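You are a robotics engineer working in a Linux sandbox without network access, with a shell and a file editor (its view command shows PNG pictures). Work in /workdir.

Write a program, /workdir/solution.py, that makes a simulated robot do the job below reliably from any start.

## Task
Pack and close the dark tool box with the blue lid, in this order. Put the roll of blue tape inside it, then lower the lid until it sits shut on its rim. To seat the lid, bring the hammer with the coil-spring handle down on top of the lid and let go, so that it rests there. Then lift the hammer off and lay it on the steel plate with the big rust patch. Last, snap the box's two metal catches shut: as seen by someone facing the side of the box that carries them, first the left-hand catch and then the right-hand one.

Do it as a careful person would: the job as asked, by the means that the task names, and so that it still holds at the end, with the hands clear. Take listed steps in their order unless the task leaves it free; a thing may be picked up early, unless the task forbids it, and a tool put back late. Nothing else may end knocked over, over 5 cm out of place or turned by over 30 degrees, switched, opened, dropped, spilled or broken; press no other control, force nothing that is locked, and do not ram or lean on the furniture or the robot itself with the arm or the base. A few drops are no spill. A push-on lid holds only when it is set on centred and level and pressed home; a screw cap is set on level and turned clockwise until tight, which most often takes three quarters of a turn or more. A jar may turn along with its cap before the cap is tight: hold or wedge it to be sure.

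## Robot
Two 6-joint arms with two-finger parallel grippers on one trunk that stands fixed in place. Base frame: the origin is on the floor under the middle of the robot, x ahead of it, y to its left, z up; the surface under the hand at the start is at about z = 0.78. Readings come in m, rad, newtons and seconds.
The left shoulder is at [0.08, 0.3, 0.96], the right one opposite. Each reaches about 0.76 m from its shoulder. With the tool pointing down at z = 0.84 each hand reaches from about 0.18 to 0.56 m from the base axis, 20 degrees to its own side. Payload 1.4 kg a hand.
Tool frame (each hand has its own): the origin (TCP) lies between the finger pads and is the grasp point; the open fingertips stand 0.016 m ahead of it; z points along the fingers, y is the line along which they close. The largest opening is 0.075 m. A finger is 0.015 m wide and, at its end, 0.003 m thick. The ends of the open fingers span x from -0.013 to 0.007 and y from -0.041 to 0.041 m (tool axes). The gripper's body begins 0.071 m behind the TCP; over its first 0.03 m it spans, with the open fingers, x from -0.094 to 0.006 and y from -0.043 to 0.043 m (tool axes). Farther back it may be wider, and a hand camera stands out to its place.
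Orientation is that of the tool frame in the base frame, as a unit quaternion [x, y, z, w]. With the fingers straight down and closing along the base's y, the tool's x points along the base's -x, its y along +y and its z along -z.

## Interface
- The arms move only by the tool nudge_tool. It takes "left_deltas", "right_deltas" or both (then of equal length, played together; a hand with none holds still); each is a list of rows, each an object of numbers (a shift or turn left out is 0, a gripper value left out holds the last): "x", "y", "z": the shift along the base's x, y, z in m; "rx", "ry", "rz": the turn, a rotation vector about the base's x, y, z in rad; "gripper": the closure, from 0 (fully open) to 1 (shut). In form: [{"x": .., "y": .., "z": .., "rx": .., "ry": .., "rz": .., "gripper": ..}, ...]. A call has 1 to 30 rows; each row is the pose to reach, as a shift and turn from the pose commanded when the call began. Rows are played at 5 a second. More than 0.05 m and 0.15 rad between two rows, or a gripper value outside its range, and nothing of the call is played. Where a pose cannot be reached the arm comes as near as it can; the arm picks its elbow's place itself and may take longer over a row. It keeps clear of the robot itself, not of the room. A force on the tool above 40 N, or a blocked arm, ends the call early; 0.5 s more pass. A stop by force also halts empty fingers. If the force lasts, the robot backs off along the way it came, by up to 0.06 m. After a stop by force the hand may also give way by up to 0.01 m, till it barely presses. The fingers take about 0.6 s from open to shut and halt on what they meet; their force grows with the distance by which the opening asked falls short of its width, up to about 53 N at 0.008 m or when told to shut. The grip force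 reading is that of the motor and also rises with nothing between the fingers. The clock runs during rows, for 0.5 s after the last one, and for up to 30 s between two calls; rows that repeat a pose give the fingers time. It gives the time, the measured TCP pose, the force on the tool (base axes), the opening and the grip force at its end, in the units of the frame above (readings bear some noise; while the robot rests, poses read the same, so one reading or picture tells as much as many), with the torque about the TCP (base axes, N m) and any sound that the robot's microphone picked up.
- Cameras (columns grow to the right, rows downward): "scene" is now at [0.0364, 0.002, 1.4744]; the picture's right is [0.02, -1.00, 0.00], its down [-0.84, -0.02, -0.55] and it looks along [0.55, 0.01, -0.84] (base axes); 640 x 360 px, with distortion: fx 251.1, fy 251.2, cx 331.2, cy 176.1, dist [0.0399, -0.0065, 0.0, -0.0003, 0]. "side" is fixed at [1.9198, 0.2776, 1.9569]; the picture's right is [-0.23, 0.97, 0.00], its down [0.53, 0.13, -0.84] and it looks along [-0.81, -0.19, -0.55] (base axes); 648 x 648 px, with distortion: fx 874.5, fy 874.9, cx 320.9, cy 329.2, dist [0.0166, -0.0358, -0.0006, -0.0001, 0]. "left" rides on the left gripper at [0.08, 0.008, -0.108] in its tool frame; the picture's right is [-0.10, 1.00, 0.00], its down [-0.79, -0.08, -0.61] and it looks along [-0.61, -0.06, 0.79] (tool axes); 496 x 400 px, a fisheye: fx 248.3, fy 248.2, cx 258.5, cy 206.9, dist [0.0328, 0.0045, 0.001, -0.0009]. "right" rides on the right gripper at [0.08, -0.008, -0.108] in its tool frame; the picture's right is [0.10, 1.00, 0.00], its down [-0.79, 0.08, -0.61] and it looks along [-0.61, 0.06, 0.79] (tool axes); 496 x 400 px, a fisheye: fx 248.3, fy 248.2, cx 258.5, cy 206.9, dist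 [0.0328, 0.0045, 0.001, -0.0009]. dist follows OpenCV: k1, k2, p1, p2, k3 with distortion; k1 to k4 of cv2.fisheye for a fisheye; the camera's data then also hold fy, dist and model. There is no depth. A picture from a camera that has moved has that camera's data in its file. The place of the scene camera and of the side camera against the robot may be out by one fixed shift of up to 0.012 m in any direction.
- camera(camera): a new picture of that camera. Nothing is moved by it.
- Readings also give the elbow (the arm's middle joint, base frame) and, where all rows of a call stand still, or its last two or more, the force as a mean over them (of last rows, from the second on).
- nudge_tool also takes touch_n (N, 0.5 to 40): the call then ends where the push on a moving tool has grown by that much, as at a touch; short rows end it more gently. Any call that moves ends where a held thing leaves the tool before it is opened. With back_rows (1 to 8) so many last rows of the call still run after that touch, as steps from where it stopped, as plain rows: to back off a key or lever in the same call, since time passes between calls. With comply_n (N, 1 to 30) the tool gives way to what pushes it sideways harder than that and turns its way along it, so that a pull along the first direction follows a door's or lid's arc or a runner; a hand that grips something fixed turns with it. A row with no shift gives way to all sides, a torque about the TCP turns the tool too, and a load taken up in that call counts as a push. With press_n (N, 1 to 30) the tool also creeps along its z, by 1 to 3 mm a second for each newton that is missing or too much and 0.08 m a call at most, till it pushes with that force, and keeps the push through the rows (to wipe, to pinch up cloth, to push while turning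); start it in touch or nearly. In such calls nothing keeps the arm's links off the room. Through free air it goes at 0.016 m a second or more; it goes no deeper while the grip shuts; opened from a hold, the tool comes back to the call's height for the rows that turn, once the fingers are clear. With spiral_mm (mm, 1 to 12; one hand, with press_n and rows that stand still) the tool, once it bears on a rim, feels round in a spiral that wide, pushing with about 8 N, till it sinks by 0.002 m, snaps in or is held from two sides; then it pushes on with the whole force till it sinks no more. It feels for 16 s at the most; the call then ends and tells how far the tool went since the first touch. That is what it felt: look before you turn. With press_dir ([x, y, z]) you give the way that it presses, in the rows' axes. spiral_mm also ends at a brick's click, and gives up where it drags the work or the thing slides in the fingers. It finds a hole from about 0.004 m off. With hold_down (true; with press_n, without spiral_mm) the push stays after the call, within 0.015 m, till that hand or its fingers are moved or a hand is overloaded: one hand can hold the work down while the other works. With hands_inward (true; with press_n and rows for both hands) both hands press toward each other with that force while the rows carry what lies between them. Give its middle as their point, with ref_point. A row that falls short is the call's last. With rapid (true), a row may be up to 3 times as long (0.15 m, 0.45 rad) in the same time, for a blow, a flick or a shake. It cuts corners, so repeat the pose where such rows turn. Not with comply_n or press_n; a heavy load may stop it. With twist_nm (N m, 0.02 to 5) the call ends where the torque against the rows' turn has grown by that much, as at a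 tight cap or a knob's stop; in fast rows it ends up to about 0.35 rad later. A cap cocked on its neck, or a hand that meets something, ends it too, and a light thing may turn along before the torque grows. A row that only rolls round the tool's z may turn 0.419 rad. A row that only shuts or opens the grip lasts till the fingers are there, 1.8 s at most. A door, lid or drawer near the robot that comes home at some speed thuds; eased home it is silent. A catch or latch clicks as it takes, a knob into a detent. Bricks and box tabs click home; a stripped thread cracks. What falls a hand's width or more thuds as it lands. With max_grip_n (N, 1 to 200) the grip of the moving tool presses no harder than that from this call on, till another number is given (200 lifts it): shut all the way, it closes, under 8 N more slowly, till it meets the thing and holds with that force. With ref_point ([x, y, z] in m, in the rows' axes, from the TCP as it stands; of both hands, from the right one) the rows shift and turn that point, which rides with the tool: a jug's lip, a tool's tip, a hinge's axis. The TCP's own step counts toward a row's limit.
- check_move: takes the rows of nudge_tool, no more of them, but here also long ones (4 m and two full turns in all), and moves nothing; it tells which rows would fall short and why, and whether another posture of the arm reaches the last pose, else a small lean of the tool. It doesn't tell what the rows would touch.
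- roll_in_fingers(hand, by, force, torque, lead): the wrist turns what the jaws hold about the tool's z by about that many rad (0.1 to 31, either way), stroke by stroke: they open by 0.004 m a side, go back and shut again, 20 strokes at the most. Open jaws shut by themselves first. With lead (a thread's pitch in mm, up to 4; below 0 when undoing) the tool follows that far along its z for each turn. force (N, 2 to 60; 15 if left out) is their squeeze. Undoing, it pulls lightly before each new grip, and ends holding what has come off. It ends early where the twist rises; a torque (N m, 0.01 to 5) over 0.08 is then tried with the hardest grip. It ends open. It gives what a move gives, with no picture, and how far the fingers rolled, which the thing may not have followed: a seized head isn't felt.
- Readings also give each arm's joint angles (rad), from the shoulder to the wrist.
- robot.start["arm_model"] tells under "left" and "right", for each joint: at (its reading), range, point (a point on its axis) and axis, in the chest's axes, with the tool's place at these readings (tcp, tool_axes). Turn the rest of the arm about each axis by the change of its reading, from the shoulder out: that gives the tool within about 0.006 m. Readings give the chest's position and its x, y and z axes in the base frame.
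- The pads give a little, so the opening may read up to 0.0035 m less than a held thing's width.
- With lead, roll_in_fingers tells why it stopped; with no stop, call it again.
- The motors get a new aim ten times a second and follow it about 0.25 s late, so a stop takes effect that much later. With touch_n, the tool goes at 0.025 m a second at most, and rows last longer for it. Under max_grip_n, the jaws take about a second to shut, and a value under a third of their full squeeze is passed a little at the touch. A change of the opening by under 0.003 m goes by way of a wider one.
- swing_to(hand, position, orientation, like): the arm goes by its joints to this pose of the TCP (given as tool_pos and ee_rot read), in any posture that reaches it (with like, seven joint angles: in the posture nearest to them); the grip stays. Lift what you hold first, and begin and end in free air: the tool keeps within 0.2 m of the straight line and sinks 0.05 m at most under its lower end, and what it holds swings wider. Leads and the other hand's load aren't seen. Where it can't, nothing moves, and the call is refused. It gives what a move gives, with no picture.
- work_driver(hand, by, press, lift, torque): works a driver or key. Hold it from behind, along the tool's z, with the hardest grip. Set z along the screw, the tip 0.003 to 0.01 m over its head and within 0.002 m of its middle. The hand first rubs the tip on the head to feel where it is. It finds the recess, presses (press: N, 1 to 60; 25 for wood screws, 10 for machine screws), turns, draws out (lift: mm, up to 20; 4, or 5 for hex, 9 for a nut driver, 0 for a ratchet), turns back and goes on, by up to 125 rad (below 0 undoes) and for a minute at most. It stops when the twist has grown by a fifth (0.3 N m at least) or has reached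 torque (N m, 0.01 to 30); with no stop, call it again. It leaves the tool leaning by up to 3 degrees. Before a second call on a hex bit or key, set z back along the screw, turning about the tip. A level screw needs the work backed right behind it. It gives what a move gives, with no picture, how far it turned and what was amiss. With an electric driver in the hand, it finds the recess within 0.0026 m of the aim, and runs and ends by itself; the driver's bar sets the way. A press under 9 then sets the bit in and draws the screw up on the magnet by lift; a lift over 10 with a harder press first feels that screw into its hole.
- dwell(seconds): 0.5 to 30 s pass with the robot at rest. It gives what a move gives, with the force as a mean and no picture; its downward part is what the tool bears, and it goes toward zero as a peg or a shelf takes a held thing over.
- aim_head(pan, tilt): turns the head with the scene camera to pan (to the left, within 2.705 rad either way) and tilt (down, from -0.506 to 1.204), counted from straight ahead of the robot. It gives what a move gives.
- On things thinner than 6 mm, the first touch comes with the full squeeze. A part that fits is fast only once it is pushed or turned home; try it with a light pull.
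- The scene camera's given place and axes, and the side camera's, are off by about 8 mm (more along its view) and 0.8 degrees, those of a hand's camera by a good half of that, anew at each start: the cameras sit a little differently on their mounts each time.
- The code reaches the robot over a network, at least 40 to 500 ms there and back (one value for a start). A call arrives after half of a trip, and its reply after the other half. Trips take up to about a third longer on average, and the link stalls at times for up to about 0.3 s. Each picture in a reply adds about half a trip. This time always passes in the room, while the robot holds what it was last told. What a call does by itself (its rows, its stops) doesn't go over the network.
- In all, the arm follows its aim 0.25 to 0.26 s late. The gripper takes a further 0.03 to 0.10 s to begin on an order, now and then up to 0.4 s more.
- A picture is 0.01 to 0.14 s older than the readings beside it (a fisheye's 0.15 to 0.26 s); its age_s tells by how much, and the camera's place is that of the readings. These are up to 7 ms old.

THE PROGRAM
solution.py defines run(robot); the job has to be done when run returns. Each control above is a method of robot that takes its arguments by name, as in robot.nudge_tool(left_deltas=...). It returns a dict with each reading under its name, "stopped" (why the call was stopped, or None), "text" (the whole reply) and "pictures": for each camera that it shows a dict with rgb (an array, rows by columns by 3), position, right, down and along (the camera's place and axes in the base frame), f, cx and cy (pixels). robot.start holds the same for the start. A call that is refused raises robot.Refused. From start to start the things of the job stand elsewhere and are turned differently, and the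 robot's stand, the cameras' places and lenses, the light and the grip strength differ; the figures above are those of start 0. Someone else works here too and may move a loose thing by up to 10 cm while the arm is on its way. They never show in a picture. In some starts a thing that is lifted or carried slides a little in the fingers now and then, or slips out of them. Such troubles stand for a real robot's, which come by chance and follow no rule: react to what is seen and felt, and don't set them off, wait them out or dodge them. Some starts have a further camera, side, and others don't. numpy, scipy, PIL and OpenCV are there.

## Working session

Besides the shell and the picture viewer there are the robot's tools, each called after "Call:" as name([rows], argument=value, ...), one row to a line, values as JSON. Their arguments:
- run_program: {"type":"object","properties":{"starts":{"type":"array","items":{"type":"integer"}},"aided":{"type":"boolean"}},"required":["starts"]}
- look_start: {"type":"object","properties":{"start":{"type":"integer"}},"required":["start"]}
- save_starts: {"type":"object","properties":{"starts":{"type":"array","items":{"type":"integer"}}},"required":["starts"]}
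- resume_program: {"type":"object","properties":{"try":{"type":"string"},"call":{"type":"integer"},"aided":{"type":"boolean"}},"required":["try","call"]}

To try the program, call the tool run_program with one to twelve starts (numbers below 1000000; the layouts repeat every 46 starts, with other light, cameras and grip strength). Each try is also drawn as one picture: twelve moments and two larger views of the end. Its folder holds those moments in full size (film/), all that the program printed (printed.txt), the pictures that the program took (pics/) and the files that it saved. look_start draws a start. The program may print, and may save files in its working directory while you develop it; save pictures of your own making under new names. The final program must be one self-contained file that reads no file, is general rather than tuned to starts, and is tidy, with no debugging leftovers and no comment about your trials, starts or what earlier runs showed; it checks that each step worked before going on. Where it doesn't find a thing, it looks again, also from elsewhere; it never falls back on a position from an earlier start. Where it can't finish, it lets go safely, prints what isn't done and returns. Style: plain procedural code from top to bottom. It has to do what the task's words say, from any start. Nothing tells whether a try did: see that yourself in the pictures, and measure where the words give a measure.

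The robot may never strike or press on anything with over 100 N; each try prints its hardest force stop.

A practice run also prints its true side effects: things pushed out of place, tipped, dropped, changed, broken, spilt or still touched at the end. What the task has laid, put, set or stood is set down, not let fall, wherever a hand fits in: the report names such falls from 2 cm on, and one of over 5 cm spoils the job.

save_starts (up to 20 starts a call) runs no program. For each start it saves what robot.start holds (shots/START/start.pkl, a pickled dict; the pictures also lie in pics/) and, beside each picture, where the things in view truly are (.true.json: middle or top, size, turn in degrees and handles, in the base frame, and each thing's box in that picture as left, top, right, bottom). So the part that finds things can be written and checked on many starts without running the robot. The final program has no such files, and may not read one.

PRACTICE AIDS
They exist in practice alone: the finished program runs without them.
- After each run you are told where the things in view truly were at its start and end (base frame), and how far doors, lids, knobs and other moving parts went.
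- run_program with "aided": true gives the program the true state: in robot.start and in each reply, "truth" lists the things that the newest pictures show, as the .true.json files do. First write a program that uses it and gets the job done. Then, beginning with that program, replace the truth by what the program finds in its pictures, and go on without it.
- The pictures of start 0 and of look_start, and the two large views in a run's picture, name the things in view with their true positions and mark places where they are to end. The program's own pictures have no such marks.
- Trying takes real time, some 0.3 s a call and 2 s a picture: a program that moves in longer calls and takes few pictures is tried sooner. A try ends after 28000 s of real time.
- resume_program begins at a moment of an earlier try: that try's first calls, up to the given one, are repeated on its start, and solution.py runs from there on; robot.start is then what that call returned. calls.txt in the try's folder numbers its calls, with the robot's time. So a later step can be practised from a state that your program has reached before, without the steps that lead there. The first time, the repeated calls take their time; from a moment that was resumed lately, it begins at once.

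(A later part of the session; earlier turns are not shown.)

Call:
run_program(starts=[625597,180572,278892,322025,619705,794338,786284,738863,617070,617919,552309,431209])

```text
start 625597: the program ran to its end; ended at 436 s after 182 calls; force stops 0; side effects: none; picture: runs/027_start625597/film.png
truly, at the start (base frame, m): masking tape middle [0.358, 0.05, 0.792], turned -156.0 degrees; tool box middle [0.668, -0.12, 0.841], turned 180.0 degrees; tool box lid middle [0.668, -0.295, 0.998], turned to 105.0 degrees (shut 0.0, open 105.0); chipping hammer middle [0.617, 0.154, 0.794], turned -94.0 degrees; rusty base plate middle [0.507, -0.477, 0.784], turned 68.0 degrees; left tool box catch middle [0.78, 0.01, 0.879], turned to 90.0 degrees (shut 0.0, open 90.0); right tool box catch middle [0.556, 0.01, 0.879], turned to 90.0 degrees (shut 0.0, open 90.0); fine grinding disc middle [0.548, 0.42, 0.789], turned 120.0 degrees; small bolt middle [0.424, 0.5, 0.784], turned 90.0 degrees; small bolt middle [0.464, 0.5, 0.784], turned 90.0 degrees; fibre sanding disc middle [0.568, 0.581, 0.782], turned 120.0 degrees; fibre sanding disc middle [0.559, 0.591, 0.784], turned 160.0 degrees; wire brush middle [0.7, 0.45, 0.8], turned 90.0 degrees; fibre sanding disc middle [0.588, 0.634, 0.781], turned 90.0 degrees; tube offcut middle [0.56, -0.62, 0.792], turned 110.0 degrees; flat file middle [0.78, 0.458, 0.789], turned 90.0 degrees
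truly, at the end (base frame, m): masking tape middle [0.642, -0.138, 0.796], turned 160.0 degrees; tool box middle [0.657, -0.125, 0.841], turned 179.0 degrees; tool box lid middle [0.657, -0.123, 0.947], turned to -0.0 degrees (shut 0.0, open 105.0); chipping hammer middle [0.491, -0.504, 0.801], turned 80.0 degrees; rusty base plate middle [0.507, -0.477, 0.784], turned 68.0 degrees; left tool box catch middle [0.771, -0.013, 0.901], turned to 0.0 degrees (shut 0.0, open 90.0); right tool box catch middle [0.547, -0.009, 0.901], turned to 0.1 degrees (shut 0.0, open 90.0); socket switch middle [0.324, 0.645, 0.834], turned to 10.0 degrees (shut -10.0, open 10.0); grinder plug middle [0.325, 0.73, 0.842], turned 90.0 degrees; small bolt middle [0.424, 0.5, 0.784], turned 90.0 degrees; small bolt middle [0.464, 0.5, 0.784], turned 90.0 degrees; vice jaw middle [0.248, -0.86, 0.85], slid to -0.0 (shut 0.0, open 0.08); vice screw bar middle [0.173, -0.86, 0.826], turned to -0.0 degrees (shut 0.0, open 200.0); fine grinding disc middle [0.548, 0.42, 0.789], turned 120.0 degrees; fibre sanding disc middle [0.559, 0.591, 0.784], turned 160.0 degrees; fibre sanding disc middle [0.568, 0.581, 0.782], turned 120.0 degrees
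truly, parts that move: tool box lid turns from 0 (shut) to 105 (open) degrees: 105 at the start, -0 to 105 on the way, -0 at the end; left tool box catch turns from 0 (shut) to 90 (open) degrees: 90 at the start, 0 to 90 on the way, 0 at the end; right tool box catch turns from 0 (shut) to 90 (open) degrees: 90 at the start, 0.1 to 90 on the way, 0.1 at the end; vice jaw slides from 0 (shut) to 80 (open) mm: -0 at the start, -0 to -0 on the way, -0 at the end; vice screw bar turns from 0 (shut) to 200 (open) degrees: -0 at the start, -0 to -0 on the way, -0 at the end; socket switch turns from -10 (shut) to 10 (open) degrees: 10 at the start, 10 to 10 on the way, 10 at the end; spindle lock button slides from 0 (shut) to 4 (open) mm: -0 at the start, -0 to -0 on the way, -0 at the end; grinder switch slides from 0 (shut) to 10 (open) mm: -0 at the start, -0 to -0 on the way, -0 at the end
Done: find the tool box
Done: put the tape in the box
Done: shut the lid
Done: rest the hammer on the lid
Done: lay the hammer on the plate
Done: get at the catches
Done: snap the left catch
Done: snap the right catch
Done: draw the hands clear

start 180572: the program ran to its end; ended at 359 s after 149 calls; force stops 0; side effects: none; picture: runs/027_start180572/film.png
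truly, at the start (base frame, m): masking tape middle [0.263, 0.118, 0.792], turned 90.0 degrees; tool box middle [0.47, -0.051, 0.841], turned -180.0 degrees; tool box lid middle [0.47, -0.226, 0.998], turned to 105.0 degrees (shut 0.0, open 105.0); chipping hammer middle [0.42, 0.245, 0.794], turned -180.0 degrees; rusty base plate middle [0.468, -0.455, 0.784], turned 161.0 degrees; left tool box catch middle [0.582, 0.079, 0.879], turned to 90.0 degrees (shut 0.0, open 90.0); right tool box catch middle [0.358, 0.079, 0.879], turned to 90.0 degrees (shut 0.0, open 90.0); fine grinding disc middle [0.448, 0.42, 0.789], turned 120.0 degrees; tube offcut middle [0.545, -0.6, 0.792], turned -170.0 degrees; tube offcut middle [0.46, -0.62, 0.792], turned 110.0 degrees; small bolt middle [0.364, 0.5, 0.784], turned 90.0 degrees; small bolt middle [0.324, 0.5, 0.784], turned 90.0 degrees; tube offcut middle [0.5, -0.685, 0.792], turned 150.0 degrees; wire brush middle [0.6, 0.45, 0.8], turned 90.0 degrees; fibre sanding disc middle [0.468, 0.581, 0.782], turned 120.0 degrees; fibre sanding disc middle [0.459, 0.591, 0.784], turned 160.0 degrees
truly, at the end (base frame, m): masking tape middle [0.453, -0.068, 0.796], turned 143.0 degrees; tool box middle [0.471, -0.051, 0.841], turned -180.0 degrees; tool box lid middle [0.471, -0.049, 0.947], turned to -0.0 degrees (shut 0.0, open 105.0); chipping hammer middle [0.491, -0.467, 0.8], turned 167.0 degrees; rusty base plate middle [0.468, -0.455, 0.784], turned 161.0 degrees; left tool box catch middle [0.582, 0.064, 0.901], turned to 0.0 degrees (shut 0.0, open 90.0); right tool box catch middle [0.359, 0.062, 0.901], turned to 0.0 degrees (shut 0.0, open 90.0); small bolt middle [0.324, 0.5, 0.784], turned 90.0 degrees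; small bolt middle [0.364, 0.5, 0.784], turned 90.0 degrees; fine grinding disc middle [0.448, 0.42, 0.789], turned 120.0 degrees; fibre sanding disc middle [0.459, 0.591, 0.784], turned 160.0 degrees; fibre sanding disc middle [0.468, 0.581, 0.782], turned 120.0 degrees; tube offcut middle [0.46, -0.62, 0.792], turned 110.0 degrees; fibre sanding disc middle [0.488, 0.634, 0.781], turned 90.0 degrees; vice jaw middle [0.148, -0.86, 0.85], slid to -0.0 (shut 0.0, open 0.08); tube offcut middle [0.5, -0.685, 0.792], turned 150.0 degrees
truly, parts that move: tool box lid turns from 0 (shut) to 105 (open) degrees: 105 at the start, -0 to 105 on the way, -0 at the end; left tool box catch turns from 0 (shut) to 90 (open) degrees: 90 at the start, -0 to 90 on the way, 0 at the end; right tool box catch turns from 0 (shut) to 90 (open) degrees: 90 at the start, -0 to 90 on the way, 0 at the end; vice jaw slides from 0 (shut) to 80 (open) mm: -0 at the start, -0 to -0 on the way, -0 at the end; vice screw bar turns from 0 (shut) to 200 (open) degrees: -0 at the start, -0 to -0 on the way, -0 at the end; spindle lock button slides from 0 (shut) to 4 (open) mm: -0 at the start, -0 to -0 on the way, -0 at the end; grinder switch slides from 0 (shut) to 10 (open) mm: -0 at the start, -0 to -0 on the way, -0 at the end
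Done: find the tool box
Done: put the tape in the box
Done: shut the lid
Done: rest the hammer on the lid
Done: lay the hammer on the plate
Done: get at the catches
Done: snap the left catch
Done: snap the right catch
Done: draw the hands clear

start 278892: the program ran to its end; ended at 400 s after 181 calls; force stops 0; side effects: none; picture: runs/027_start278892/film.png
truly, at the start (base frame, m): masking tape middle [0.316, -0.102, 0.792], turned -149.0 degrees; tool box middle [0.642, -0.176, 0.841], turned -166.0 degrees; tool box lid middle [0.684, -0.346, 0.998], turned to 105.0 degrees (shut 0.0, open 105.0); chipping hammer middle [0.543, 0.13, 0.794], turned 22.0 degrees; rusty base plate middle [0.37, -0.464, 0.784], turned 152.0 degrees; left tool box catch middle [0.72, -0.023, 0.879], turned to 90.0 degrees (shut 0.0, open 90.0); right tool box catch middle [0.502, -0.077, 0.879], turned to 90.0 degrees (shut 0.0, open 90.0); fine grinding disc middle [0.498, 0.47, 0.789], turned 120.0 degrees; small bolt middle [0.374, 0.55, 0.784], turned 90.0 degrees; small bolt middle [0.414, 0.55, 0.784], turned 90.0 degrees; tube offcut middle [0.51, -0.57, 0.792], turned 110.0 degrees; wire brush middle [0.65, 0.5, 0.8], turned 90.0 degrees; fibre sanding disc middle [0.518, 0.631, 0.782], turned 120.0 degrees; fibre sanding disc middle [0.509, 0.641, 0.784], turned 160.0 degrees; flat file middle [0.73, 0.508, 0.789], turned 90.0 degrees; tube offcut middle [0.55, -0.635, 0.792], turned 150.0 degrees
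truly, at the end (base frame, m): masking tape middle [0.641, -0.194, 0.796], turned -173.0 degrees; tool box middle [0.642, -0.176, 0.841], turned -166.0 degrees; tool box lid middle [0.642, -0.174, 0.947], turned to -0.0 degrees (shut 0.0, open 105.0); chipping hammer middle [0.404, -0.467, 0.8], turned 164.0 degrees; rusty base plate middle [0.37, -0.464, 0.784], turned 152.0 degrees; left tool box catch middle [0.724, -0.039, 0.901], turned to 0.0 degrees (shut 0.0, open 90.0); right tool box catch middle [0.506, -0.092, 0.901], turned to 0.0 degrees (shut 0.0, open 90.0); small bolt middle [0.414, 0.55, 0.784], turned 90.0 degrees; vice jaw middle [0.198, -0.81, 0.85], slid to -0.0 (shut 0.0, open 0.08); vice screw bar middle [0.123, -0.81, 0.826], turned to -0.0 degrees (shut 0.0, open 200.0); tube offcut middle [0.51, -0.57, 0.792], turned 110.0 degrees; fine grinding disc middle [0.498, 0.47, 0.789], turned 120.0 degrees; fibre sanding disc middle [0.509, 0.641, 0.784], turned 160.0 degrees; fibre sanding disc middle [0.518, 0.631, 0.782], turned 120.0 degrees; tube offcut middle [0.55, -0.635, 0.792], turned 150.0 degrees; tube offcut middle [0.595, -0.55, 0.792], turned -170.0 degrees
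truly, parts that move: tool box lid turns from 0 (shut) to 105 (open) degrees: 105 at the start, -0 to 105 on the way, -0 at the end; left tool box catch turns from 0 (shut) to 90 (open) degrees: 90 at the start, -0 to 90 on the way, 0 at the end; right tool box catch turns from 0 (shut) to 90 (open) degrees: 90 at the start, -0 to 90 on the way, 0 at the end; vice jaw slides from 0 (shut) to 80 (open) mm: -0 at the start, -0 to -0 on the way, -0 at the end; vice screw bar turns from 0 (shut) to 200 (open) degrees: -0 at the start, -0 to -0 on the way, -0 at the end; socket switch turns from -10 (shut) to 10 (open) degrees: 10 at the start, 10 to 10 on the way, 10 at the end; spindle lock button slides from 0 (shut) to 4 (open) mm: -0 at the start, -0 to -0 on the way, -0 at the end
Done: find the tool box
Done: put the tape in the box
Done: shut the lid
Done: rest the hammer on the lid
Done: lay the hammer on the plate
Done: get at the catches
Done: snap the left catch
Done: snap the right catch
Done: draw the hands clear

start 322025: the program ran to its end; ended at 363 s after 151 calls; force stops 0; side effects: none; picture: runs/027_start322025/film.png
truly, at the start (base frame, m): masking tape middle [0.363, 0.169, 0.792], turned 90.0 degrees; tool box middle [0.535, -0.035, 0.841], turned 174.0 degrees; tool box lid middle [0.515, -0.208, 0.998], turned to 105.0 degrees (shut 0.0, open 105.0); chipping hammer middle [0.481, 0.337, 0.794], turned 166.0 degrees; rusty base plate middle [0.391, -0.37, 0.784], turned 73.0 degrees; left tool box catch middle [0.661, 0.081, 0.879], turned to 90.0 degrees (shut 0.0, open 90.0); right tool box catch middle [0.438, 0.106, 0.879], turned to 90.0 degrees (shut 0.0, open 90.0); tube offcut middle [0.56, -0.42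, 0.792], turned 110.0 degrees; tube offcut middle [0.645, -0.4, 0.792], turned -170.0 degrees; tube offcut middle [0.6, -0.485, 0.792], turned 150.0 degrees; fine grinding disc middle [0.548, 0.62, 0.789], turned 120.0 degrees; offcut tin middle [0.6, -0.62, 0.835], turned 90.0 degrees; vice jaw middle [0.248, -0.66, 0.85], slid to -0.0 (shut 0.0, open 0.08); small bolt middle [0.424, 0.7, 0.784], turned 90.0 degrees; small bolt middle [0.464, 0.7, 0.784], turned 90.0 degrees; vice screw bar middle [0.173, -0.66, 0.826], turned to -0.0 degrees (shut 0.0, open 200.0)
truly, at the end (base frame, m): masking tape middle [0.517, -0.043, 0.796], turned 48.0 degrees; tool box middle [0.537, -0.034, 0.841], turned 174.0 degrees; tool box lid middle [0.538, -0.032, 0.947], turned to -0.0 degrees (shut 0.0, open 105.0); chipping hammer middle [0.404, -0.343, 0.801], turned -114.0 degrees; rusty base plate middle [0.391, -0.37, 0.784], turned 73.0 degrees; left tool box catch middle [0.661, 0.067, 0.901], turned to 0.0 degrees (shut 0.0, open 90.0); right tool box catch middle [0.438, 0.091, 0.901], turned to 0.0 degrees (shut 0.0, open 90.0); vice jaw middle [0.248, -0.66, 0.85], slid to -0.0 (shut 0.0, open 0.08); vice screw bar middle [0.173, -0.66, 0.826], turned to -0.0 degrees (shut 0.0, open 200.0); small bolt middle [0.424, 0.7, 0.784], turned 90.0 degrees; small bolt middle [0.464, 0.7, 0.784], turned 90.0 degrees; fine grinding disc middle [0.548, 0.62, 0.789], turned 120.0 degrees; tube offcut middle [0.56, -0.42, 0.792], turned 110.0 degrees; offcut tin middle [0.6, -0.62, 0.835], turned 90.0 degrees
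truly, parts that move: tool box lid turns from 0 (shut) to 105 (open) degrees: 105 at the start, -0 to 105 on the way, -0 at the end; left tool box catch turns from 0 (shut) to 90 (open) degrees: 90 at the start, -0 to 90 on the way, 0 at the end; right tool box catch turns from 0 (shut) to 90 (open) degrees: 90 at the start, -0 to 90 on the way, 0 at the end; vice jaw slides from 0 (shut) to 80 (open) mm: -0 at the start, -0 to -0 on the way, -0 at the end; vice screw bar turns from 0 (shut) to 200 (open) degrees: -0 at the start, -0 to -0 on the way, -0 at the end; spindle lock button slides from 0 (shut) to 4 (open) mm: -0 at the start, -0 to -0 on the way, -0 at the end; grinder switch slides from 0 (shut) to 10 (open) mm: -0 at the start, -0 to -0 on the way, -0 at the end
Done: find the tool box
Done: put the tape in the box
Done: shut the lid
Done: rest the hammer on the lid
Done: lay the hammer on the plate
Done: get at the catches
Done: snap the left catch
Done: snap the right catch
Done: draw the hands clear

start 619705: the program ran to its end; ended at 340 s after 152 calls; force stops 0; side effects: none; picture: runs/027_start619705/film.png
truly, at the start (base frame, m): masking tape middle [0.313, 0.095, 0.792], turned 90.0 degrees; tool box middle [0.518, -0.125, 0.841], turned 177.0 degrees; tool box lid middle [0.509, -0.299, 0.998], turned to 105.0 degrees (shut 0.0, open 105.0); chipping hammer middle [0.478, 0.198, 0.794], turned 96.0 degrees; rusty base plate middle [0.296, -0.363, 0.784], turned 128.0 degrees; left tool box catch middle [0.637, -0.002, 0.879], turned to 90.0 degrees (shut 0.0, open 90.0); right tool box catch middle [0.413, 0.01, 0.879], turned to 90.0 degrees (shut 0.0, open 90.0); tube offcut middle [0.51, -0.52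, 0.792], turned 110.0 degrees; tube offcut middle [0.595, -0.5, 0.792], turned -170.0 degrees; fine grinding disc middle [0.498, 0.52, 0.789], turned 120.0 degrees; tube offcut middle [0.55, -0.585, 0.792], turned 150.0 degrees; small bolt middle [0.374, 0.6, 0.784], turned 90.0 degrees; small bolt middle [0.414, 0.6, 0.784], turned 90.0 degrees; offcut tin middle [0.55, -0.72, 0.835], turned 90.0 degrees; wire brush middle [0.65, 0.55, 0.8], turned 90.0 degrees; vice jaw middle [0.198, -0.76, 0.85], slid to -0.0 (shut 0.0, open 0.08)
truly, at the end (base frame, m): masking tape middle [0.477, -0.142, 0.796], turned -3.0 degrees; tool box middle [0.515, -0.127, 0.841], turned 177.0 degrees; tool box lid middle [0.515, -0.125, 0.947], turned to -0.0 degrees (shut 0.0, open 105.0); chipping hammer middle [0.301, -0.335, 0.801], turned -73.0 degrees; rusty base plate middle [0.296, -0.363, 0.784], turned 128.0 degrees; left tool box catch middle [0.632, -0.018, 0.901], turned to 0.0 degrees (shut 0.0, open 90.0); right tool box catch middle [0.408, -0.008, 0.901], turned to 0.1 degrees (shut 0.0, open 90.0); vice jaw middle [0.198, -0.76, 0.85], slid to -0.0 (shut 0.0, open 0.08); small bolt middle [0.374, 0.6, 0.784], turned 90.0 degrees; vice screw bar middle [0.123, -0.76, 0.826], turned to -0.0 degrees (shut 0.0, open 200.0); small bolt middle [0.414, 0.6, 0.784], turned 90.0 degrees; grinder plug middle [0.275, 0.83, 0.842], turned 90.0 degrees; tube offcut middle [0.51, -0.52, 0.792], turned 110.0 degrees; fine grinding disc middle [0.498, 0.52, 0.789], turned 120.0 degrees; tube offcut middle [0.55, -0.585, 0.792], turned 150.0 degrees; fibre sanding disc middle [0.509, 0.691, 0.784], turned 160.0 degrees
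truly, parts that move: tool box lid turns from 0 (shut) to 105 (open) degrees: 105 at the start, -0 to 105 on the way, -0 at the end; left tool box catch turns from 0 (shut) to 90 (open) degrees: 90 at the start, -0 to 90 on the way, 0 at the end; right tool box catch turns from 0 (shut) to 90 (open) degrees: 90 at the start, 0.1 to 90 on the way, 0.1 at the end; vice jaw slides from 0 (shut) to 80 (open) mm: -0 at the start, -0 to -0 on the way, -0 at the end; vice screw bar turns from 0 (shut) to 200 (open) degrees: -0 at the start, -0 to -0 on the way, -0 at the end; spindle lock button slides from 0 (shut) to 4 (open) mm: -0 at the start, -0 to -0 on the way, -0 at the end; socket switch turns from -10 (shut) to 10 (open) degrees: 10 at the start, 10 to 10 on the way, 10 at the end; grinder switch slides from 0 (shut) to 10 (open) mm: -0 at the start, -0 to -0 on the way, -0 at the end
Done: find the tool box
Done: put the tape in the box
Done: shut the lid
Done: rest the hammer on the lid
Done: lay the hammer on the plate
Done: get at the catches
Done: snap the left catch
Done: snap the right catch
Done: draw the hands clear

start 794338: the program ran to its end; ended at 334 s after 150 calls; force stops 0; side effects: none; picture: runs/027_start794338/film.png
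truly, at the start (base frame, m): masking tape middle [0.313, 0.059, 0.792], turned 90.0 degrees; tool box middle [0.52, -0.111, 0.841], turned 180.0 degrees; tool box lid middle [0.52, -0.286, 0.998], turned to 105.0 degrees (shut 0.0, open 105.0); chipping hammer middle [0.394, 0.251, 0.794], turned -6.0 degrees; rusty base plate middle [0.373, -0.543, 0.784], turned -56.0 degrees; left tool box catch middle [0.632, 0.019, 0.879], turned to 90.0 degrees (shut 0.0, open 90.0); right tool box catch middle [0.408, 0.019, 0.879], turned to 90.0 degrees (shut 0.0, open 90.0); fine grinding disc middle [0.498, 0.47, 0.789], turned 120.0 degrees; tube offcut middle [0.51, -0.57, 0.792], turned 110.0 degrees; small bolt middle [0.414, 0.55, 0.784], turned 90.0 degrees; small bolt middle [0.374, 0.55, 0.784], turned 90.0 degrees; tube offcut middle [0.595, -0.55, 0.792], turned -170.0 degrees; tube offcut middle [0.55, -0.635, 0.792], turned 150.0 degrees; wire brush middle [0.65, 0.5, 0.8], turned 90.0 degrees; fibre sanding disc middle [0.518, 0.631, 0.782], turned 120.0 degrees; fibre sanding disc middle [0.509, 0.641, 0.784], turned 160.0 degrees
truly, at the end (base frame, m): masking tape middle [0.471, -0.131, 0.796], turned 13.0 degrees; tool box middle [0.52, -0.112, 0.841], turned -180.0 degrees; tool box lid middle [0.52, -0.11, 0.947], turned to -0.0 degrees (shut 0.0, open 105.0); chipping hammer middle [0.385, -0.566, 0.8], turned 130.0 degrees; rusty base plate middle [0.373, -0.543, 0.784], turned -56.0 degrees; left tool box catch middle [0.632, 0.003, 0.901], turned to 0.0 degrees (shut 0.0, open 90.0); right tool box catch middle [0.408, 0.002, 0.901], turned to 0.0 degrees (shut 0.0, open 90.0); socket switch middle [0.274, 0.695, 0.834], turned to 10.0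 degrees (shut -10.0, open 10.0); small bolt middle [0.374, 0.55, 0.784], turned 90.0 degrees; small bolt middle [0.414, 0.55, 0.784], turned 90.0 degrees; vice jaw middle [0.198, -0.81, 0.85], slid to -0.0 (shut 0.0, open 0.08); fine grinding disc middle [0.498, 0.47, 0.789], turned 120.0 degrees; vice screw bar middle [0.123, -0.81, 0.826], turned to -0.0 degrees (shut 0.0, open 200.0); tube offcut middle [0.51, -0.57, 0.792], turned 110.0 degrees; fibre sanding disc middle [0.509, 0.641, 0.784], turned 160.0 degrees; fibre sanding disc middle [0.518, 0.631, 0.782], turned 120.0 degrees
truly, parts that move: tool box lid turns from 0 (shut) to 105 (open) degrees: 105 at the start, -0 to 105 on the way, -0 at the end; left tool box catch turns from 0 (shut) to 90 (open) degrees: 90 at the start, -0 to 90 on the way, 0 at the end; right tool box catch turns from 0 (shut) to 90 (open) degrees: 90 at the start, -0 to 90 on the way, 0 at the end; socket switch turns from -10 (shut) to 10 (open) degrees: 10 at the start, 10 to 10 on the way, 10 at the end; vice jaw slides from 0 (shut) to 80 (open) mm: -0 at the start, -0 to -0 on the way, -0 at the end; vice screw bar turns from 0 (shut) to 200 (open) degrees: -0 at the start, -0 to -0 on the way, -0 at the end; spindle lock button slides from 0 (shut) to 4 (open) mm: -0 at the start, -0 to -0 on the way, -0 at the end
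Done: find the tool box
Done: put the tape in the box
Done: shut the lid
Done: rest the hammer on the lid
Done: lay the hammer on the plate
Done: get at the catches
Done: snap the left catch
Done: snap the right catch
Done: draw the hands clear

start 786284: the program ran to its end; ended at 319 s after 150 calls; force stops 0; side effects: none; picture: runs/027_start786284/film.png
truly, at the start (base frame, m): masking tape middle [0.313, 0.175, 0.792], turned 90.0 degrees; tool box middle [0.496, -0.048, 0.841], turned -176.0 degrees; tool box lid middle [0.507, -0.222, 0.998], turned to 105.0 degrees (shut 0.0, open 105.0); chipping hammer middle [0.47, 0.301, 0.794], turned -180.0 degrees; rusty base plate middle [0.407, -0.282, 0.784], turned -11.0 degrees; left tool box catch middle [0.6, 0.088, 0.879], turned to 90.0 degrees (shut 0.0, open 90.0); right tool box catch middle [0.376, 0.074, 0.879], turned to 90.0 degrees (shut 0.0, open 90.0); fine grinding disc middle [0.498, 0.47, 0.789], turned 120.0 degrees; tube offcut middle [0.51, -0.57, 0.792], turned 110.0 degrees; small bolt middle [0.374, 0.55, 0.784], turned 90.0 degrees; small bolt middle [0.414, 0.55, 0.784], turned 90.0 degrees; tube offcut middle [0.595, -0.55, 0.792], turned -170.0 degrees; tube offcut middle [0.55, -0.635, 0.792], turned 150.0 degrees; wire brush middle [0.65, 0.5, 0.8], turned 90.0 degrees; fibre sanding disc middle [0.518, 0.631, 0.782], turned 120.0 degrees; fibre sanding disc middle [0.509, 0.641, 0.784], turned 160.0 degrees
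truly, at the end (base frame, m): masking tape middle [0.503, -0.065, 0.796], turned 28.0 degrees; tool box middle [0.497, -0.047, 0.841], turned -176.0 degrees; tool box lid middle [0.497, -0.045, 0.947], turned to -0.0 degrees (shut 0.0, open 105.0); chipping hammer middle [0.443, -0.282, 0.801], turned -177.0 degrees; rusty base plate middle [0.407, -0.282, 0.784], turned -11.0 degrees; left tool box catch middle [0.601, 0.074, 0.901], turned to 0.0 degrees (shut 0.0, open 90.0); right tool box catch middle [0.378, 0.059, 0.901], turned to 0.0 degrees (shut 0.0, open 90.0); socket switch middle [0.274, 0.695, 0.834], turned to 10.0 degrees (shut -10.0, open 10.0); small bolt middle [0.374, 0.55, 0.784], turned 90.0 degrees; grinder plug middle [0.275, 0.78, 0.842], turned 90.0 degrees; small bolt middle [0.414, 0.55, 0.784], turned 90.0 degrees; vice jaw middle [0.198, -0.81, 0.85], slid to -0.0 (shut 0.0, open 0.08); vice screw bar middle [0.123, -0.81, 0.826], turned to -0.0 degrees (shut 0.0, open 200.0); fine grinding disc middle [0.498, 0.47, 0.789], turned 120.0 degrees; tube offcut middle [0.51, -0.57, 0.792], turned 110.0 degrees; fibre sanding disc middle [0.509, 0.641, 0.784], turned 160.0 degrees
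truly, parts that move: tool box lid turns from 0 (shut) to 105 (open) degrees: 105 at the start, -0 to 105 on the way, -0 at the end; left tool box catch turns from 0 (shut) to 90 (open) degrees: 90 at the start, 0 to 90 on the way, 0 at the end; right tool box catch turns from 0 (shut) to 90 (open) degrees: 90 at the start, -0 to 90 on the way, 0 at the end; socket switch turns from -10 (shut) to 10 (open) degrees: 10 at the start, 10 to 10 on the way, 10 at the end; vice jaw slides from 0 (shut) to 80 (open) mm: -0 at the start, -0 to -0 on the way, -0 at the end; vice screw bar turns from 0 (shut) to 200 (open) degrees: -0 at the start, -0 to -0 on the way, -0 at the end; spindle lock button slides from 0 (shut) to 4 (open) mm: -0 at the start, -0 to -0 on the way, -0 at the end; grinder switch slides from 0 (shut) to 10 (open) mm: -0 at the start, -0 to -0 on the way, -0 at the end
Done: find the tool box
Done: put the tape in the box
Done: shut the lid
Done: rest the hammer on the lid
Done: lay the hammer on the plate
Done: get at the catches
Done: snap the left catch
Done: snap the right catch
Done: draw the hands clear

start 738863: the program ran to its end; ended at 351 s after 152 calls; force stops 0; side effects: none; picture: runs/027_start738863/film.png
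truly, at the start (base frame, m): masking tape middle [0.313, 0.135, 0.792], turned 90.0 degrees; tool box middle [0.52, -0.035, 0.841], turned 180.0 degrees; tool box lid middle [0.52, -0.21, 0.998], turned to 105.0 degrees (shut 0.0, open 105.0); chipping hammer middle [0.503, 0.23, 0.794], turned -91.0 degrees; rusty base plate middle [0.474, -0.343, 0.784], turned 117.0 degrees; left tool box catch middle [0.632, 0.095, 0.879], turned to 90.0 degrees (shut 0.0, open 90.0); right tool box catch middle [0.408, 0.095, 0.879], turned to 90.0 degrees (shut 0.0, open 90.0); fine grinding disc middle [0.498, 0.47, 0.789], turned 120.0 degrees; small bolt middle [0.414, 0.55, 0.784], turned 90.0 degrees; small bolt middle [0.374, 0.55, 0.784], turned 90.0 degrees; tube offcut middle [0.51, -0.57, 0.792], turned 110.0 degrees; tube offcut middle [0.595, -0.55, 0.792], turned -170.0 degrees; wire brush middle [0.65, 0.5, 0.8], turned 90.0 degrees; fibre sanding disc middle [0.518, 0.631, 0.782], turned 120.0 degrees; fibre sanding disc middle [0.509, 0.641, 0.784], turned 160.0 degrees; tube offcut middle [0.55, -0.635, 0.792], turned 150.0 degrees
truly, at the end (base frame, m): masking tape middle [0.514, -0.052, 0.796], turned 29.0 degrees; tool box middle [0.524, -0.035, 0.841], turned -179.0 degrees; tool box lid middle [0.524, -0.033, 0.947], turned to -0.0 degrees (shut 0.0, open 105.0); chipping hammer middle [0.461, -0.313, 0.801], turned -56.0 degrees; rusty base plate middle [0.474, -0.343, 0.784], turned 117.0 degrees; left tool box catch middle [0.635, 0.08, 0.901], turned to 0.0 degrees (shut 0.0, open 90.0); right tool box catch middle [0.411, 0.078, 0.901], turned to 0.0 degrees (shut 0.0, open 90.0); socket switch middle [0.274, 0.695, 0.834], turned to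 10.0 degrees (shut -10.0, open 10.0); small bolt middle [0.374, 0.55, 0.784], turned 90.0 degrees; small bolt middle [0.414, 0.55, 0.784], turned 90.0 degrees; grinder plug middle [0.275, 0.78, 0.842], turned 90.0 degrees; vice jaw middle [0.198, -0.81, 0.85], slid to -0.0 (shut 0.0, open 0.08); fine grinding disc middle [0.498, 0.47, 0.789], turned 120.0 degrees; tube offcut middle [0.51, -0.57, 0.792], turned 110.0 degrees; vice screw bar middle [0.123, -0.81, 0.826], turned to -0.0 degrees (shut 0.0, open 200.0); fibre sanding disc middle [0.509, 0.641, 0.784], turned 160.0 degrees
truly, parts that move: tool box lid turns from 0 (shut) to 105 (open) degrees: 105 at the start, -0 to 105 on the way, -0 at the end; left tool box catch turns from 0 (shut) to 90 (open) degrees: 90 at the start, -0 to 90 on the way, 0 at the end; right tool box catch turns from 0 (shut) to 90 (open) degrees: 90 at the start, -0 to 90 on the way, 0 at the end; socket switch turns from -10 (shut) to 10 (open) degrees: 10 at the start, 10 to 10 on the way, 10 at the end; vice jaw slides from 0 (shut) to 80 (open) mm: -0 at the start, -0 to -0 on the way, -0 at the end; vice screw bar turns from 0 (shut) to 200 (open) degrees: -0 at the start, -0 to -0 on the way, -0 at the end; spindle lock button slides from 0 (shut) to 4 (open) mm: -0 at the start, -0 to -0 on the way, -0 at the end; grinder switch slides from 0 (shut) to 10 (open) mm: -0 at the start, -0 to -0 on the way, -0 at the end
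Done: find the tool box
Done: put the tape in the box
Done: shut the lid
Done: rest the hammer on the lid
Done: lay the hammer on the plate
Done: get at the catches
Done: snap the left catch
Done: snap the right catch
Done: draw the hands clear

start 617070: the program ran to its end; ended at 425 s after 176 calls; force stops 0; side effects: none; picture: runs/027_start617070/film.png
truly, at the start (base frame, m): masking tape middle [0.256, 0.143, 0.792], turned -124.0 degrees; tool box middle [0.572, -0.07, 0.841], turned 180.0 degrees; tool box lid middle [0.572, -0.245, 0.998], turned to 105.0 degrees (shut 0.0, open 105.0); chipping hammer middle [0.493, 0.255, 0.794], turned 4.0 degrees; rusty base plate middle [0.376, -0.282, 0.784], turned 178.0 degrees; left tool box catch middle [0.684, 0.06, 0.879], turned to 90.0 degrees (shut 0.0, open 90.0); right tool box catch middle [0.46, 0.06, 0.879], turned to 90.0 degrees (shut 0.0, open 90.0); tube offcut middle [0.46, -0.57, 0.792], turned 110.0 degrees; fine grinding disc middle [0.448, 0.47, 0.789], turned 120.0 degrees; tube offcut middle [0.545, -0.55, 0.792], turned -170.0 degrees; small bolt middle [0.364, 0.55, 0.784], turned 90.0 degrees; tube offcut middle [0.5, -0.635, 0.792], turned 150.0 degrees; small bolt middle [0.324, 0.55, 0.784], turned 90.0 degrees; wire brush middle [0.6, 0.5, 0.8], turned 90.0 degrees; fibre sanding disc middle [0.468, 0.631, 0.782], turned 120.0 degrees; fibre sanding disc middle [0.459, 0.641, 0.784], turned 160.0 degrees
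truly, at the end (base frame, m): masking tape middle [0.566, -0.052, 0.796], turned 164.0 degrees; tool box middle [0.572, -0.07, 0.841], turned -180.0 degrees; tool box lid middle [0.572, -0.068, 0.947], turned to -0.0 degrees (shut 0.0, open 105.0); chipping hammer middle [0.4, -0.291, 0.8], turned 159.0 degrees; rusty base plate middle [0.376, -0.282, 0.784], turned 178.0 degrees; left tool box catch middle [0.684, 0.044, 0.901], turned to 0.0 degrees (shut 0.0, open 90.0); right tool box catch middle [0.46, 0.044, 0.901], turned to 0.0 degrees (shut 0.0, open 90.0); socket switch middle [0.224, 0.695, 0.834], turned to 10.0 degrees (shut -10.0, open 10.0); small bolt middle [0.324, 0.55, 0.784], turned 90.0 degrees; small bolt middle [0.364, 0.55, 0.784], turned 90.0 degrees; fine grinding disc middle [0.448, 0.47, 0.789], turned 120.0 degrees; vice jaw middle [0.148, -0.81, 0.85], slid to -0.0 (shut 0.0, open 0.08); tube offcut middle [0.46, -0.57, 0.792], turned 110.0 degrees; fibre sanding disc middle [0.459, 0.641, 0.784], turned 160.0 degrees; fibre sanding disc middle [0.468, 0.631, 0.782], turned 120.0 degrees; vice screw bar middle [0.073, -0.81, 0.826], turned to -0.0 degrees (shut 0.0, open 200.0)
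truly, parts that move: tool box lid turns from 0 (shut) to 105 (open) degrees: 105 at the start, -0 to 105 on the way, -0 at the end; left tool box catch turns from 0 (shut) to 90 (open) degrees: 90 at the start, -0 to 90 on the way, 0 at the end; right tool box catch turns from 0 (shut) to 90 (open) degrees: 90 at the start, -0 to 90 on the way, 0 at the end; socket switch turns from -10 (shut) to 10 (open) degrees: 10 at the start, 10 to 10 on the way, 10 at the end; vice jaw slides from 0 (shut) to 80 (open) mm: -0 at the start, -0 to -0 on the way, -0 at the end; spindle lock button slides from 0 (shut) to 4 (open) mm: -0 at the start, -0 to -0 on the way, -0 at the end; grinder switch slides from 0 (shut) to 10 (open) mm: -0 at the start, -0 to -0 on the way, -0 at the end; vice screw bar turns from 0 (shut) to 200 (open) degrees: -0 at the start, -0 to -0 on the way, -0 at the end
Done: find the tool box
Done: put the tape in the box
Done: shut the lid
Done: rest the hammer on the lid
Done: lay the hammer on the plate
Done: get at the catches
Done: snap the left catch
Done: snap the right catch
Done: draw the hands clear

start 617919: the program ran to its end; ended at 312 s after 150 calls; force stops 0; side effects: none; picture: runs/027_start617919/film.png
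truly, at the start (base frame, m): masking tape middle [0.263, 0.162, 0.792], turned 90.0 degrees; tool box middle [0.568, -0.046, 0.841], turned -178.0 degrees; tool box lid middle [0.576, -0.22, 0.998], turned to 105.0 degrees (shut 0.0, open 105.0); chipping hammer middle [0.42, 0.288, 0.794], turned -180.0 degrees; rusty base plate middle [0.47, -0.34, 0.784], turned 139.0 degrees; left tool box catch middle [0.674, 0.088, 0.879], turned to 90.0 degrees (shut 0.0, open 90.0); right tool box catch middle [0.451, 0.079, 0.879], turned to 90.0 degrees (shut 0.0, open 90.0); fine grinding disc middle [0.448, 0.47, 0.789], turned 120.0 degrees; small bolt middle [0.364, 0.55, 0.784], turned 90.0 degrees; small bolt middle [0.324, 0.55, 0.784], turned 90.0 degrees; wire brush middle [0.6, 0.5, 0.8], turned 90.0 degrees; tube offcut middle [0.46, -0.57, 0.792], turned 110.0 degrees; fibre sanding disc middle [0.468, 0.631, 0.782], turned 120.0 degrees; tube offcut middle [0.545, -0.55, 0.792], turned -170.0 degrees; fibre sanding disc middle [0.459, 0.641, 0.784], turned 160.0 degrees; flat file middle [0.68, 0.508, 0.789], turned 90.0 degrees
truly, at the end (base frame, m): masking tape middle [0.553, -0.029, 0.796], turned 23.0 degrees; tool box middle [0.57, -0.045, 0.841], turned -177.0 degrees; tool box lid middle [0.569, -0.043, 0.947], turned to -0.0 degrees (shut 0.0, open 105.0); chipping hammer middle [0.489, -0.359, 0.801], turned 139.0 degrees; rusty base plate middle [0.47, -0.34, 0.784], turned 139.0 degrees; left tool box catch middle [0.676, 0.074, 0.901], turned to 0.0 degrees (shut 0.0, open 90.0); right tool box catch middle [0.452, 0.064, 0.901], turned to 0.0 degrees (shut 0.0, open 90.0); socket switch middle [0.224, 0.695, 0.834], turned to 10.0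 degrees (shut -10.0, open 10.0); small bolt middle [0.324, 0.55, 0.784], turned 90.0 degrees; small bolt middle [0.364, 0.55, 0.784], turned 90.0 degrees; grinder plug middle [0.225, 0.78, 0.842], turned 90.0 degrees; fine grinding disc middle [0.448, 0.47, 0.789], turned 120.0 degrees; tube offcut middle [0.46, -0.57, 0.792], turned 110.0 degrees; vice jaw middle [0.148, -0.81, 0.85], slid to -0.0 (shut 0.0, open 0.08); fibre sanding disc middle [0.459, 0.641, 0.784], turned 160.0 degrees; fibre sanding disc middle [0.468, 0.631, 0.782], turned 120.0 degrees
truly, parts that move: tool box lid turns from 0 (shut) to 105 (open) degrees: 105 at the start, -0 to 105 on the way, -0 at the end; left tool box catch turns from 0 (shut) to 90 (open) degrees: 90 at the start, -0 to 90 on the way, 0 at the end; right tool box catch turns from 0 (shut) to 90 (open) degrees: 90 at the start, -0 to 90 on the way, 0 at the end; socket switch turns from -10 (shut) to 10 (open) degrees: 10 at the start, 10 to 10 on the way, 10 at the end; vice jaw slides from 0 (shut) to 80 (open) mm: -0 at the start, -0 to -0 on the way, -0 at the end; spindle lock button slides from 0 (shut) to 4 (open) mm: -0 at the start, -0 to -0 on the way, -0 at the end; vice screw bar turns from 0 (shut) to 200 (open) degrees: -0 at the start, -0 to -0 on the way, -0 at the end
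Done: find the tool box
Done: put the tape in the box
Done: shut the lid
Done: rest the hammer on the lid
Done: lay the hammer on the plate
Done: get at the catches
Done: snap the left catch
Done: snap the right catch
Done: draw the hands clear

start 552309: the program ran to its end; ended at 319 s after 150 calls; force stops 0; side effects: none; picture: runs/027_start552309/film.png
truly, at the start (base frame, m): masking tape middle [0.298, -0.028, 0.792], turned -97.0 degrees; tool box middle [0.62, -0.102, 0.841], turned -166.0 degrees; tool box lid middle [0.663, -0.271, 0.998], turned to 105.0 degrees (shut 0.0, open 105.0); chipping hammer middle [0.492, 0.199, 0.794], turned -174.0 degrees; rusty base plate middle [0.341, -0.553, 0.784], turned 40.0 degrees; left tool box catch middle [0.697, 0.051, 0.879], turned to 90.0 degrees (shut 0.0, open 90.0); right tool box catch middle [0.48, -0.004, 0.879], turned to 90.0 degrees (shut 0.0, open 90.0); fine grinding disc middle [0.498, 0.47, 0.789], turned 120.0 degrees; small bolt middle [0.414, 0.55, 0.784], turned 90.0 degrees; small bolt middle [0.374, 0.55, 0.784], turned 90.0 degrees; tube offcut middle [0.51, -0.57, 0.792], turned 110.0 degrees; wire brush middle [0.65, 0.5, 0.8], turned 90.0 degrees; fibre sanding disc middle [0.518, 0.631, 0.782], turned 120.0 degrees; fibre sanding disc middle [0.509, 0.641, 0.784], turned 160.0 degrees; tube offcut middle [0.595, -0.55, 0.792], turned -170.0 degrees; flat file middle [0.73, 0.508, 0.789], turned 90.0 degrees
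truly, at the end (base frame, m): masking tape middle [0.624, -0.119, 0.796], turned -129.0 degrees; tool box middle [0.62, -0.105, 0.841], turned -165.0 degrees; tool box lid middle [0.619, -0.103, 0.947], turned to -0.0 degrees (shut 0.0, open 105.0); chipping hammer middle [0.361, -0.538, 0.8], turned -144.0 degrees; rusty base plate middle [0.341, -0.553, 0.784], turned 40.0 degrees; left tool box catch middle [0.699, 0.034, 0.901], turned to 0.0 degrees (shut 0.0, open 90.0); right tool box catch middle [0.482, -0.023, 0.901], turned to 0.0 degrees (shut 0.0, open 90.0); small bolt middle [0.374, 0.55, 0.784], turned 90.0 degrees; small bolt middle [0.414, 0.55, 0.784], turned 90.0 degrees; vice jaw middle [0.198, -0.81, 0.85], slid to -0.0 (shut 0.0, open 0.08); vice screw bar middle [0.123, -0.81, 0.826], turned to -0.0 degrees (shut 0.0, open 200.0); fine grinding disc middle [0.498, 0.47, 0.789], turned 120.0 degrees; tube offcut middle [0.51, -0.57, 0.792], turned 110.0 degrees; fibre sanding disc middle [0.509, 0.641, 0.784], turned 160.0 degrees; fibre sanding disc middle [0.518, 0.631, 0.782], turned 120.0 degrees; tube offcut middle [0.55, -0.635, 0.792], turned 150.0 degrees
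truly, parts that move: tool box lid turns from 0 (shut) to 105 (open) degrees: 105 at the start, -0 to 105 on the way, -0 at the end; left tool box catch turns from 0 (shut) to 90 (open) degrees: 90 at the start, -0 to 90 on the way, 0 at the end; right tool box catch turns from 0 (shut) to 90 (open) degrees: 90 at the start, -0 to 90 on the way, 0 at the end; vice jaw slides from 0 (shut) to 80 (open) mm: -0 at the start, -0 to -0 on the way, -0 at the end; vice screw bar turns from 0 (shut) to 200 (open) degrees: -0 at the start, -0 to -0 on the way, -0 at the end; spindle lock button slides from 0 (shut) to 4 (open) mm: -0 at the start, -0 to -0 on the way, -0 at the end; socket switch turns from -10 (shut) to 10 (open) degrees: 10 at the start, 10 to 10 on the way, 10 at the end
Done: find the tool box
Done: put the tape in the box
Done: shut the lid
Done: rest the hammer on the lid
Done: lay the hammer on the plate
Done: get at the catches
Done: snap the left catch
Done: snap the right catch
Done: draw the hands clear

start 431209: the program ran to its end; ended at 704 s after 234 calls; force stops 0; side effects: none; picture: runs/027_start431209/film.png
truly, at the start (base frame, m): masking tape middle [0.344, 0.152, 0.792], turned -171.0 degrees; tool box middle [0.539, -0.154, 0.841], turned 170.0 degrees; tool box lid middle [0.51, -0.326, 0.998], turned to 105.0 degrees (shut 0.0, open 105.0); chipping hammer middle [0.553, 0.2, 0.794], turned -94.0 degrees; rusty base plate middle [0.493, -0.433, 0.784], turned -179.0 degrees; left tool box catch middle [0.671, -0.045, 0.879], turned to 90.0 degrees (shut 0.0, open 90.0); right tool box catch middle [0.45, -0.008, 0.879], turned to 90.0 degrees (shut 0.0, open 90.0); fine grinding disc middle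 [0.498, 0.47, 0.789], turned 120.0 degrees; tube offcut middle [0.51, -0.57, 0.792], turned 110.0 degrees; small bolt middle [0.414, 0.55, 0.784], turned 90.0 degrees; small bolt middle [0.374, 0.55, 0.784], turned 90.0 degrees; tube offcut middle [0.595, -0.55, 0.792], turned -170.0 degrees; tube offcut middle [0.55, -0.635, 0.792], turned 150.0 degrees; wire brush middle [0.65, 0.5, 0.8], turned 90.0 degrees; fibre sanding disc middle [0.518, 0.631, 0.782], turned 120.0 degrees; fibre sanding disc middle [0.509, 0.641, 0.784], turned 160.0 degrees
truly, at the end (base frame, m): masking tape middle [0.52, -0.132, 0.796], turned 125.0 degrees; tool box middle [0.538, -0.154, 0.841], turned 172.0 degrees; tool box lid middle [0.538, -0.152, 0.947], turned to -0.0 degrees (shut 0.0, open 105.0); chipping hammer middle [0.525, -0.432, 0.8], turned -180.0 degrees; rusty base plate middle [0.493, -0.433, 0.784], turned -179.0 degrees; left tool box catch middle [0.665, -0.057, 0.901], turned to 0.0 degrees (shut 0.0, open 90.0); right tool box catch middle [0.443, -0.025, 0.901], turned to 0.0 degrees (shut 0.0, open 90.0); socket switch middle [0.274, 0.695, 0.834], turned to 10.0 degrees (shut -10.0, open 10.0); small bolt middle [0.374, 0.55, 0.784], turned 90.0 degrees; small bolt middle [0.414, 0.55, 0.784], turned 90.0 degrees; grinder plug middle [0.275, 0.78, 0.842], turned 90.0 degrees; vice jaw middle [0.198, -0.81, 0.85], slid to -0.0 (shut 0.0, open 0.08); vice screw bar middle [0.123, -0.81, 0.826], turned to -0.0 degrees (shut 0.0, open 200.0); fine grinding disc middle [0.498, 0.47, 0.789], turned 120.0 degrees; tube offcut middle [0.51, -0.57, 0.792], turned 110.0 degrees; fibre sanding disc middle [0.509, 0.641, 0.784], turned 160.0 degrees
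truly, parts that move: tool box lid turns from 0 (shut) to 105 (open) degrees: 105 at the start, -0 to 105 on the way, -0 at the end; left tool box catch turns from 0 (shut) to 90 (open) degrees: 90 at the start, -0 to 90 on the way, 0 at the end; right tool box catch turns from 0 (shut) to 90 (open) degrees: 90 at the start, -0 to 90 on the way, 0 at the end; socket switch turns from -10 (shut) to 10 (open) degrees: 10 at the start, 10 to 10 on the way, 10 at the end; vice jaw slides from 0 (shut) to 80 (open) mm: -0 at the start, -0 to -0 on the way, -0 at the end; vice screw bar turns from 0 (shut) to 200 (open) degrees: -0 at the start, -0 to -0 on the way, -0 at the end; spindle lock button slides from 0 (shut) to 4 (open) mm: -0 at the start, -0 to -0 on the way, -0 at the end; grinder switch slides from 0 (shut) to 10 (open) mm: -0 at the start, -0 to -0 on the way, -0 at the end
Done: find the tool box
Trouble, trying to put the tape in the box: the tape isn't where it was
Done: put the tape in the box
Done: shut the lid
Trouble, trying to rest the hammer on the lid: the left hand was stopped: stopped in row 13 (left hand): the held thing left the tool; the commanded pose is now the measured one
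Trouble, trying to rest the hammer on the lid: the hammer isn't where it was
Trouble, trying to rest the hammer on the lid: the hammer isn't where it was
Trouble, trying to rest the hammer on the lid: the left hand was stopped: stopped in row 5 (left hand): the arm was blocked (hand on something outside); the commanded pose is now the measured one
Done: rest the hammer on the lid
Done: lay the hammer on the plate
Done: get at the catches
Done: snap the left catch
Done: snap the right catch
Done: draw the hands clear
```

```bash
cd /workdir; sed -n 50,150p runs/027_start431209/calls.txt | cut -c1-170 | grep -n -v "nudge_tool" | head -60; ls runs/027_start431209/pics/*.png | xargs -n1 basename | tr '\n' ' '; sed -n 72,80p runs/027_start431209/calls.txt | cut -c1-220
```

```text
1:50 132.7 s camera
14:63 168.4 s camera
15:64 169.8 s camera
16:65 171.4 s camera
19:68 193.4 s camera
21:70 196.7 s camera
35:84 227.8 s camera
36:85 229.2 s camera
37:86 240.9 s aim_head
38:87 241.4 s camera
39:88 252.9 s aim_head
40:89 253.4 s camera
42:91 267.2 s camera
45:94 301.1 s camera
47:96 308.4 s aim_head
48:97 308.9 s camera
49:98 310.3 s camera
50:99 320.2 s aim_head
51:100 320.7 s camera
54:103 356.2 s camera
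58:107 362.9 s camera
64:113 377.5 s aim_head
65:114 377.9 s camera
66:115 379.7 s camera
67:116 390.0 s aim_head
68:117 390.5 s camera
69:118 400.0 s aim_head
70:119 400.5 s camera
73:122 434.2 s camera
77:126 440.4 s camera
84:133 457.2 s aim_head
85:134 457.7 s camera
86:135 459.1 s camera
89:138 480.5 s camera
91:140 483.7 s camera
000_left.png 000_right.png 000_scene.png 000_side.png 001_left.png 002_right.png 003_scene.png 007_scene.png 010_left.png 013_scene.png 014_scene.png 019_right.png 021_right.png 027_scene.png 028_scene.png 033_right.png 035_right.png 049_right.png 059_right.png 060_right.png 064_scene.png 068_right.png 085_scene.png 086_scene.png 087_scene.png 091_left.png 093_left.png 110_scene.png 111_scene.png 113_scene.png 115_scene.png 117_left.png 122_left.png 125_scene.png 126_scene.png 128_scene.png 132_left.png 136_left.png 144_scene.png 145_scene.png 147_scene.png 149_scene.png 153_left.png 157_left.png 166_scene.png 167_scene.png 170_right.png 172_right.png 184_right.png 195_scene.png 196_scene.png 197_scene.png 198_scene.png 199_scene.png 202_right.png 204_right.png 215_right.png 225_scene.png 226_scene.png 227_scene.png 228_scene.png 229_scene.png 233_left.png 252_scene.png 255_left.png 72 201.2 s nudge_tool
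73 202.8 s nudge_tool
74 205.5 s nudge_tool
75 207.5 s nudge_tool
76 208.9 s nudge_tool
77 210.7 s nudge_tool
78 212.1 s nudge_tool
79 214.6 s nudge_tool
80 216.4 s nudge_tool
```

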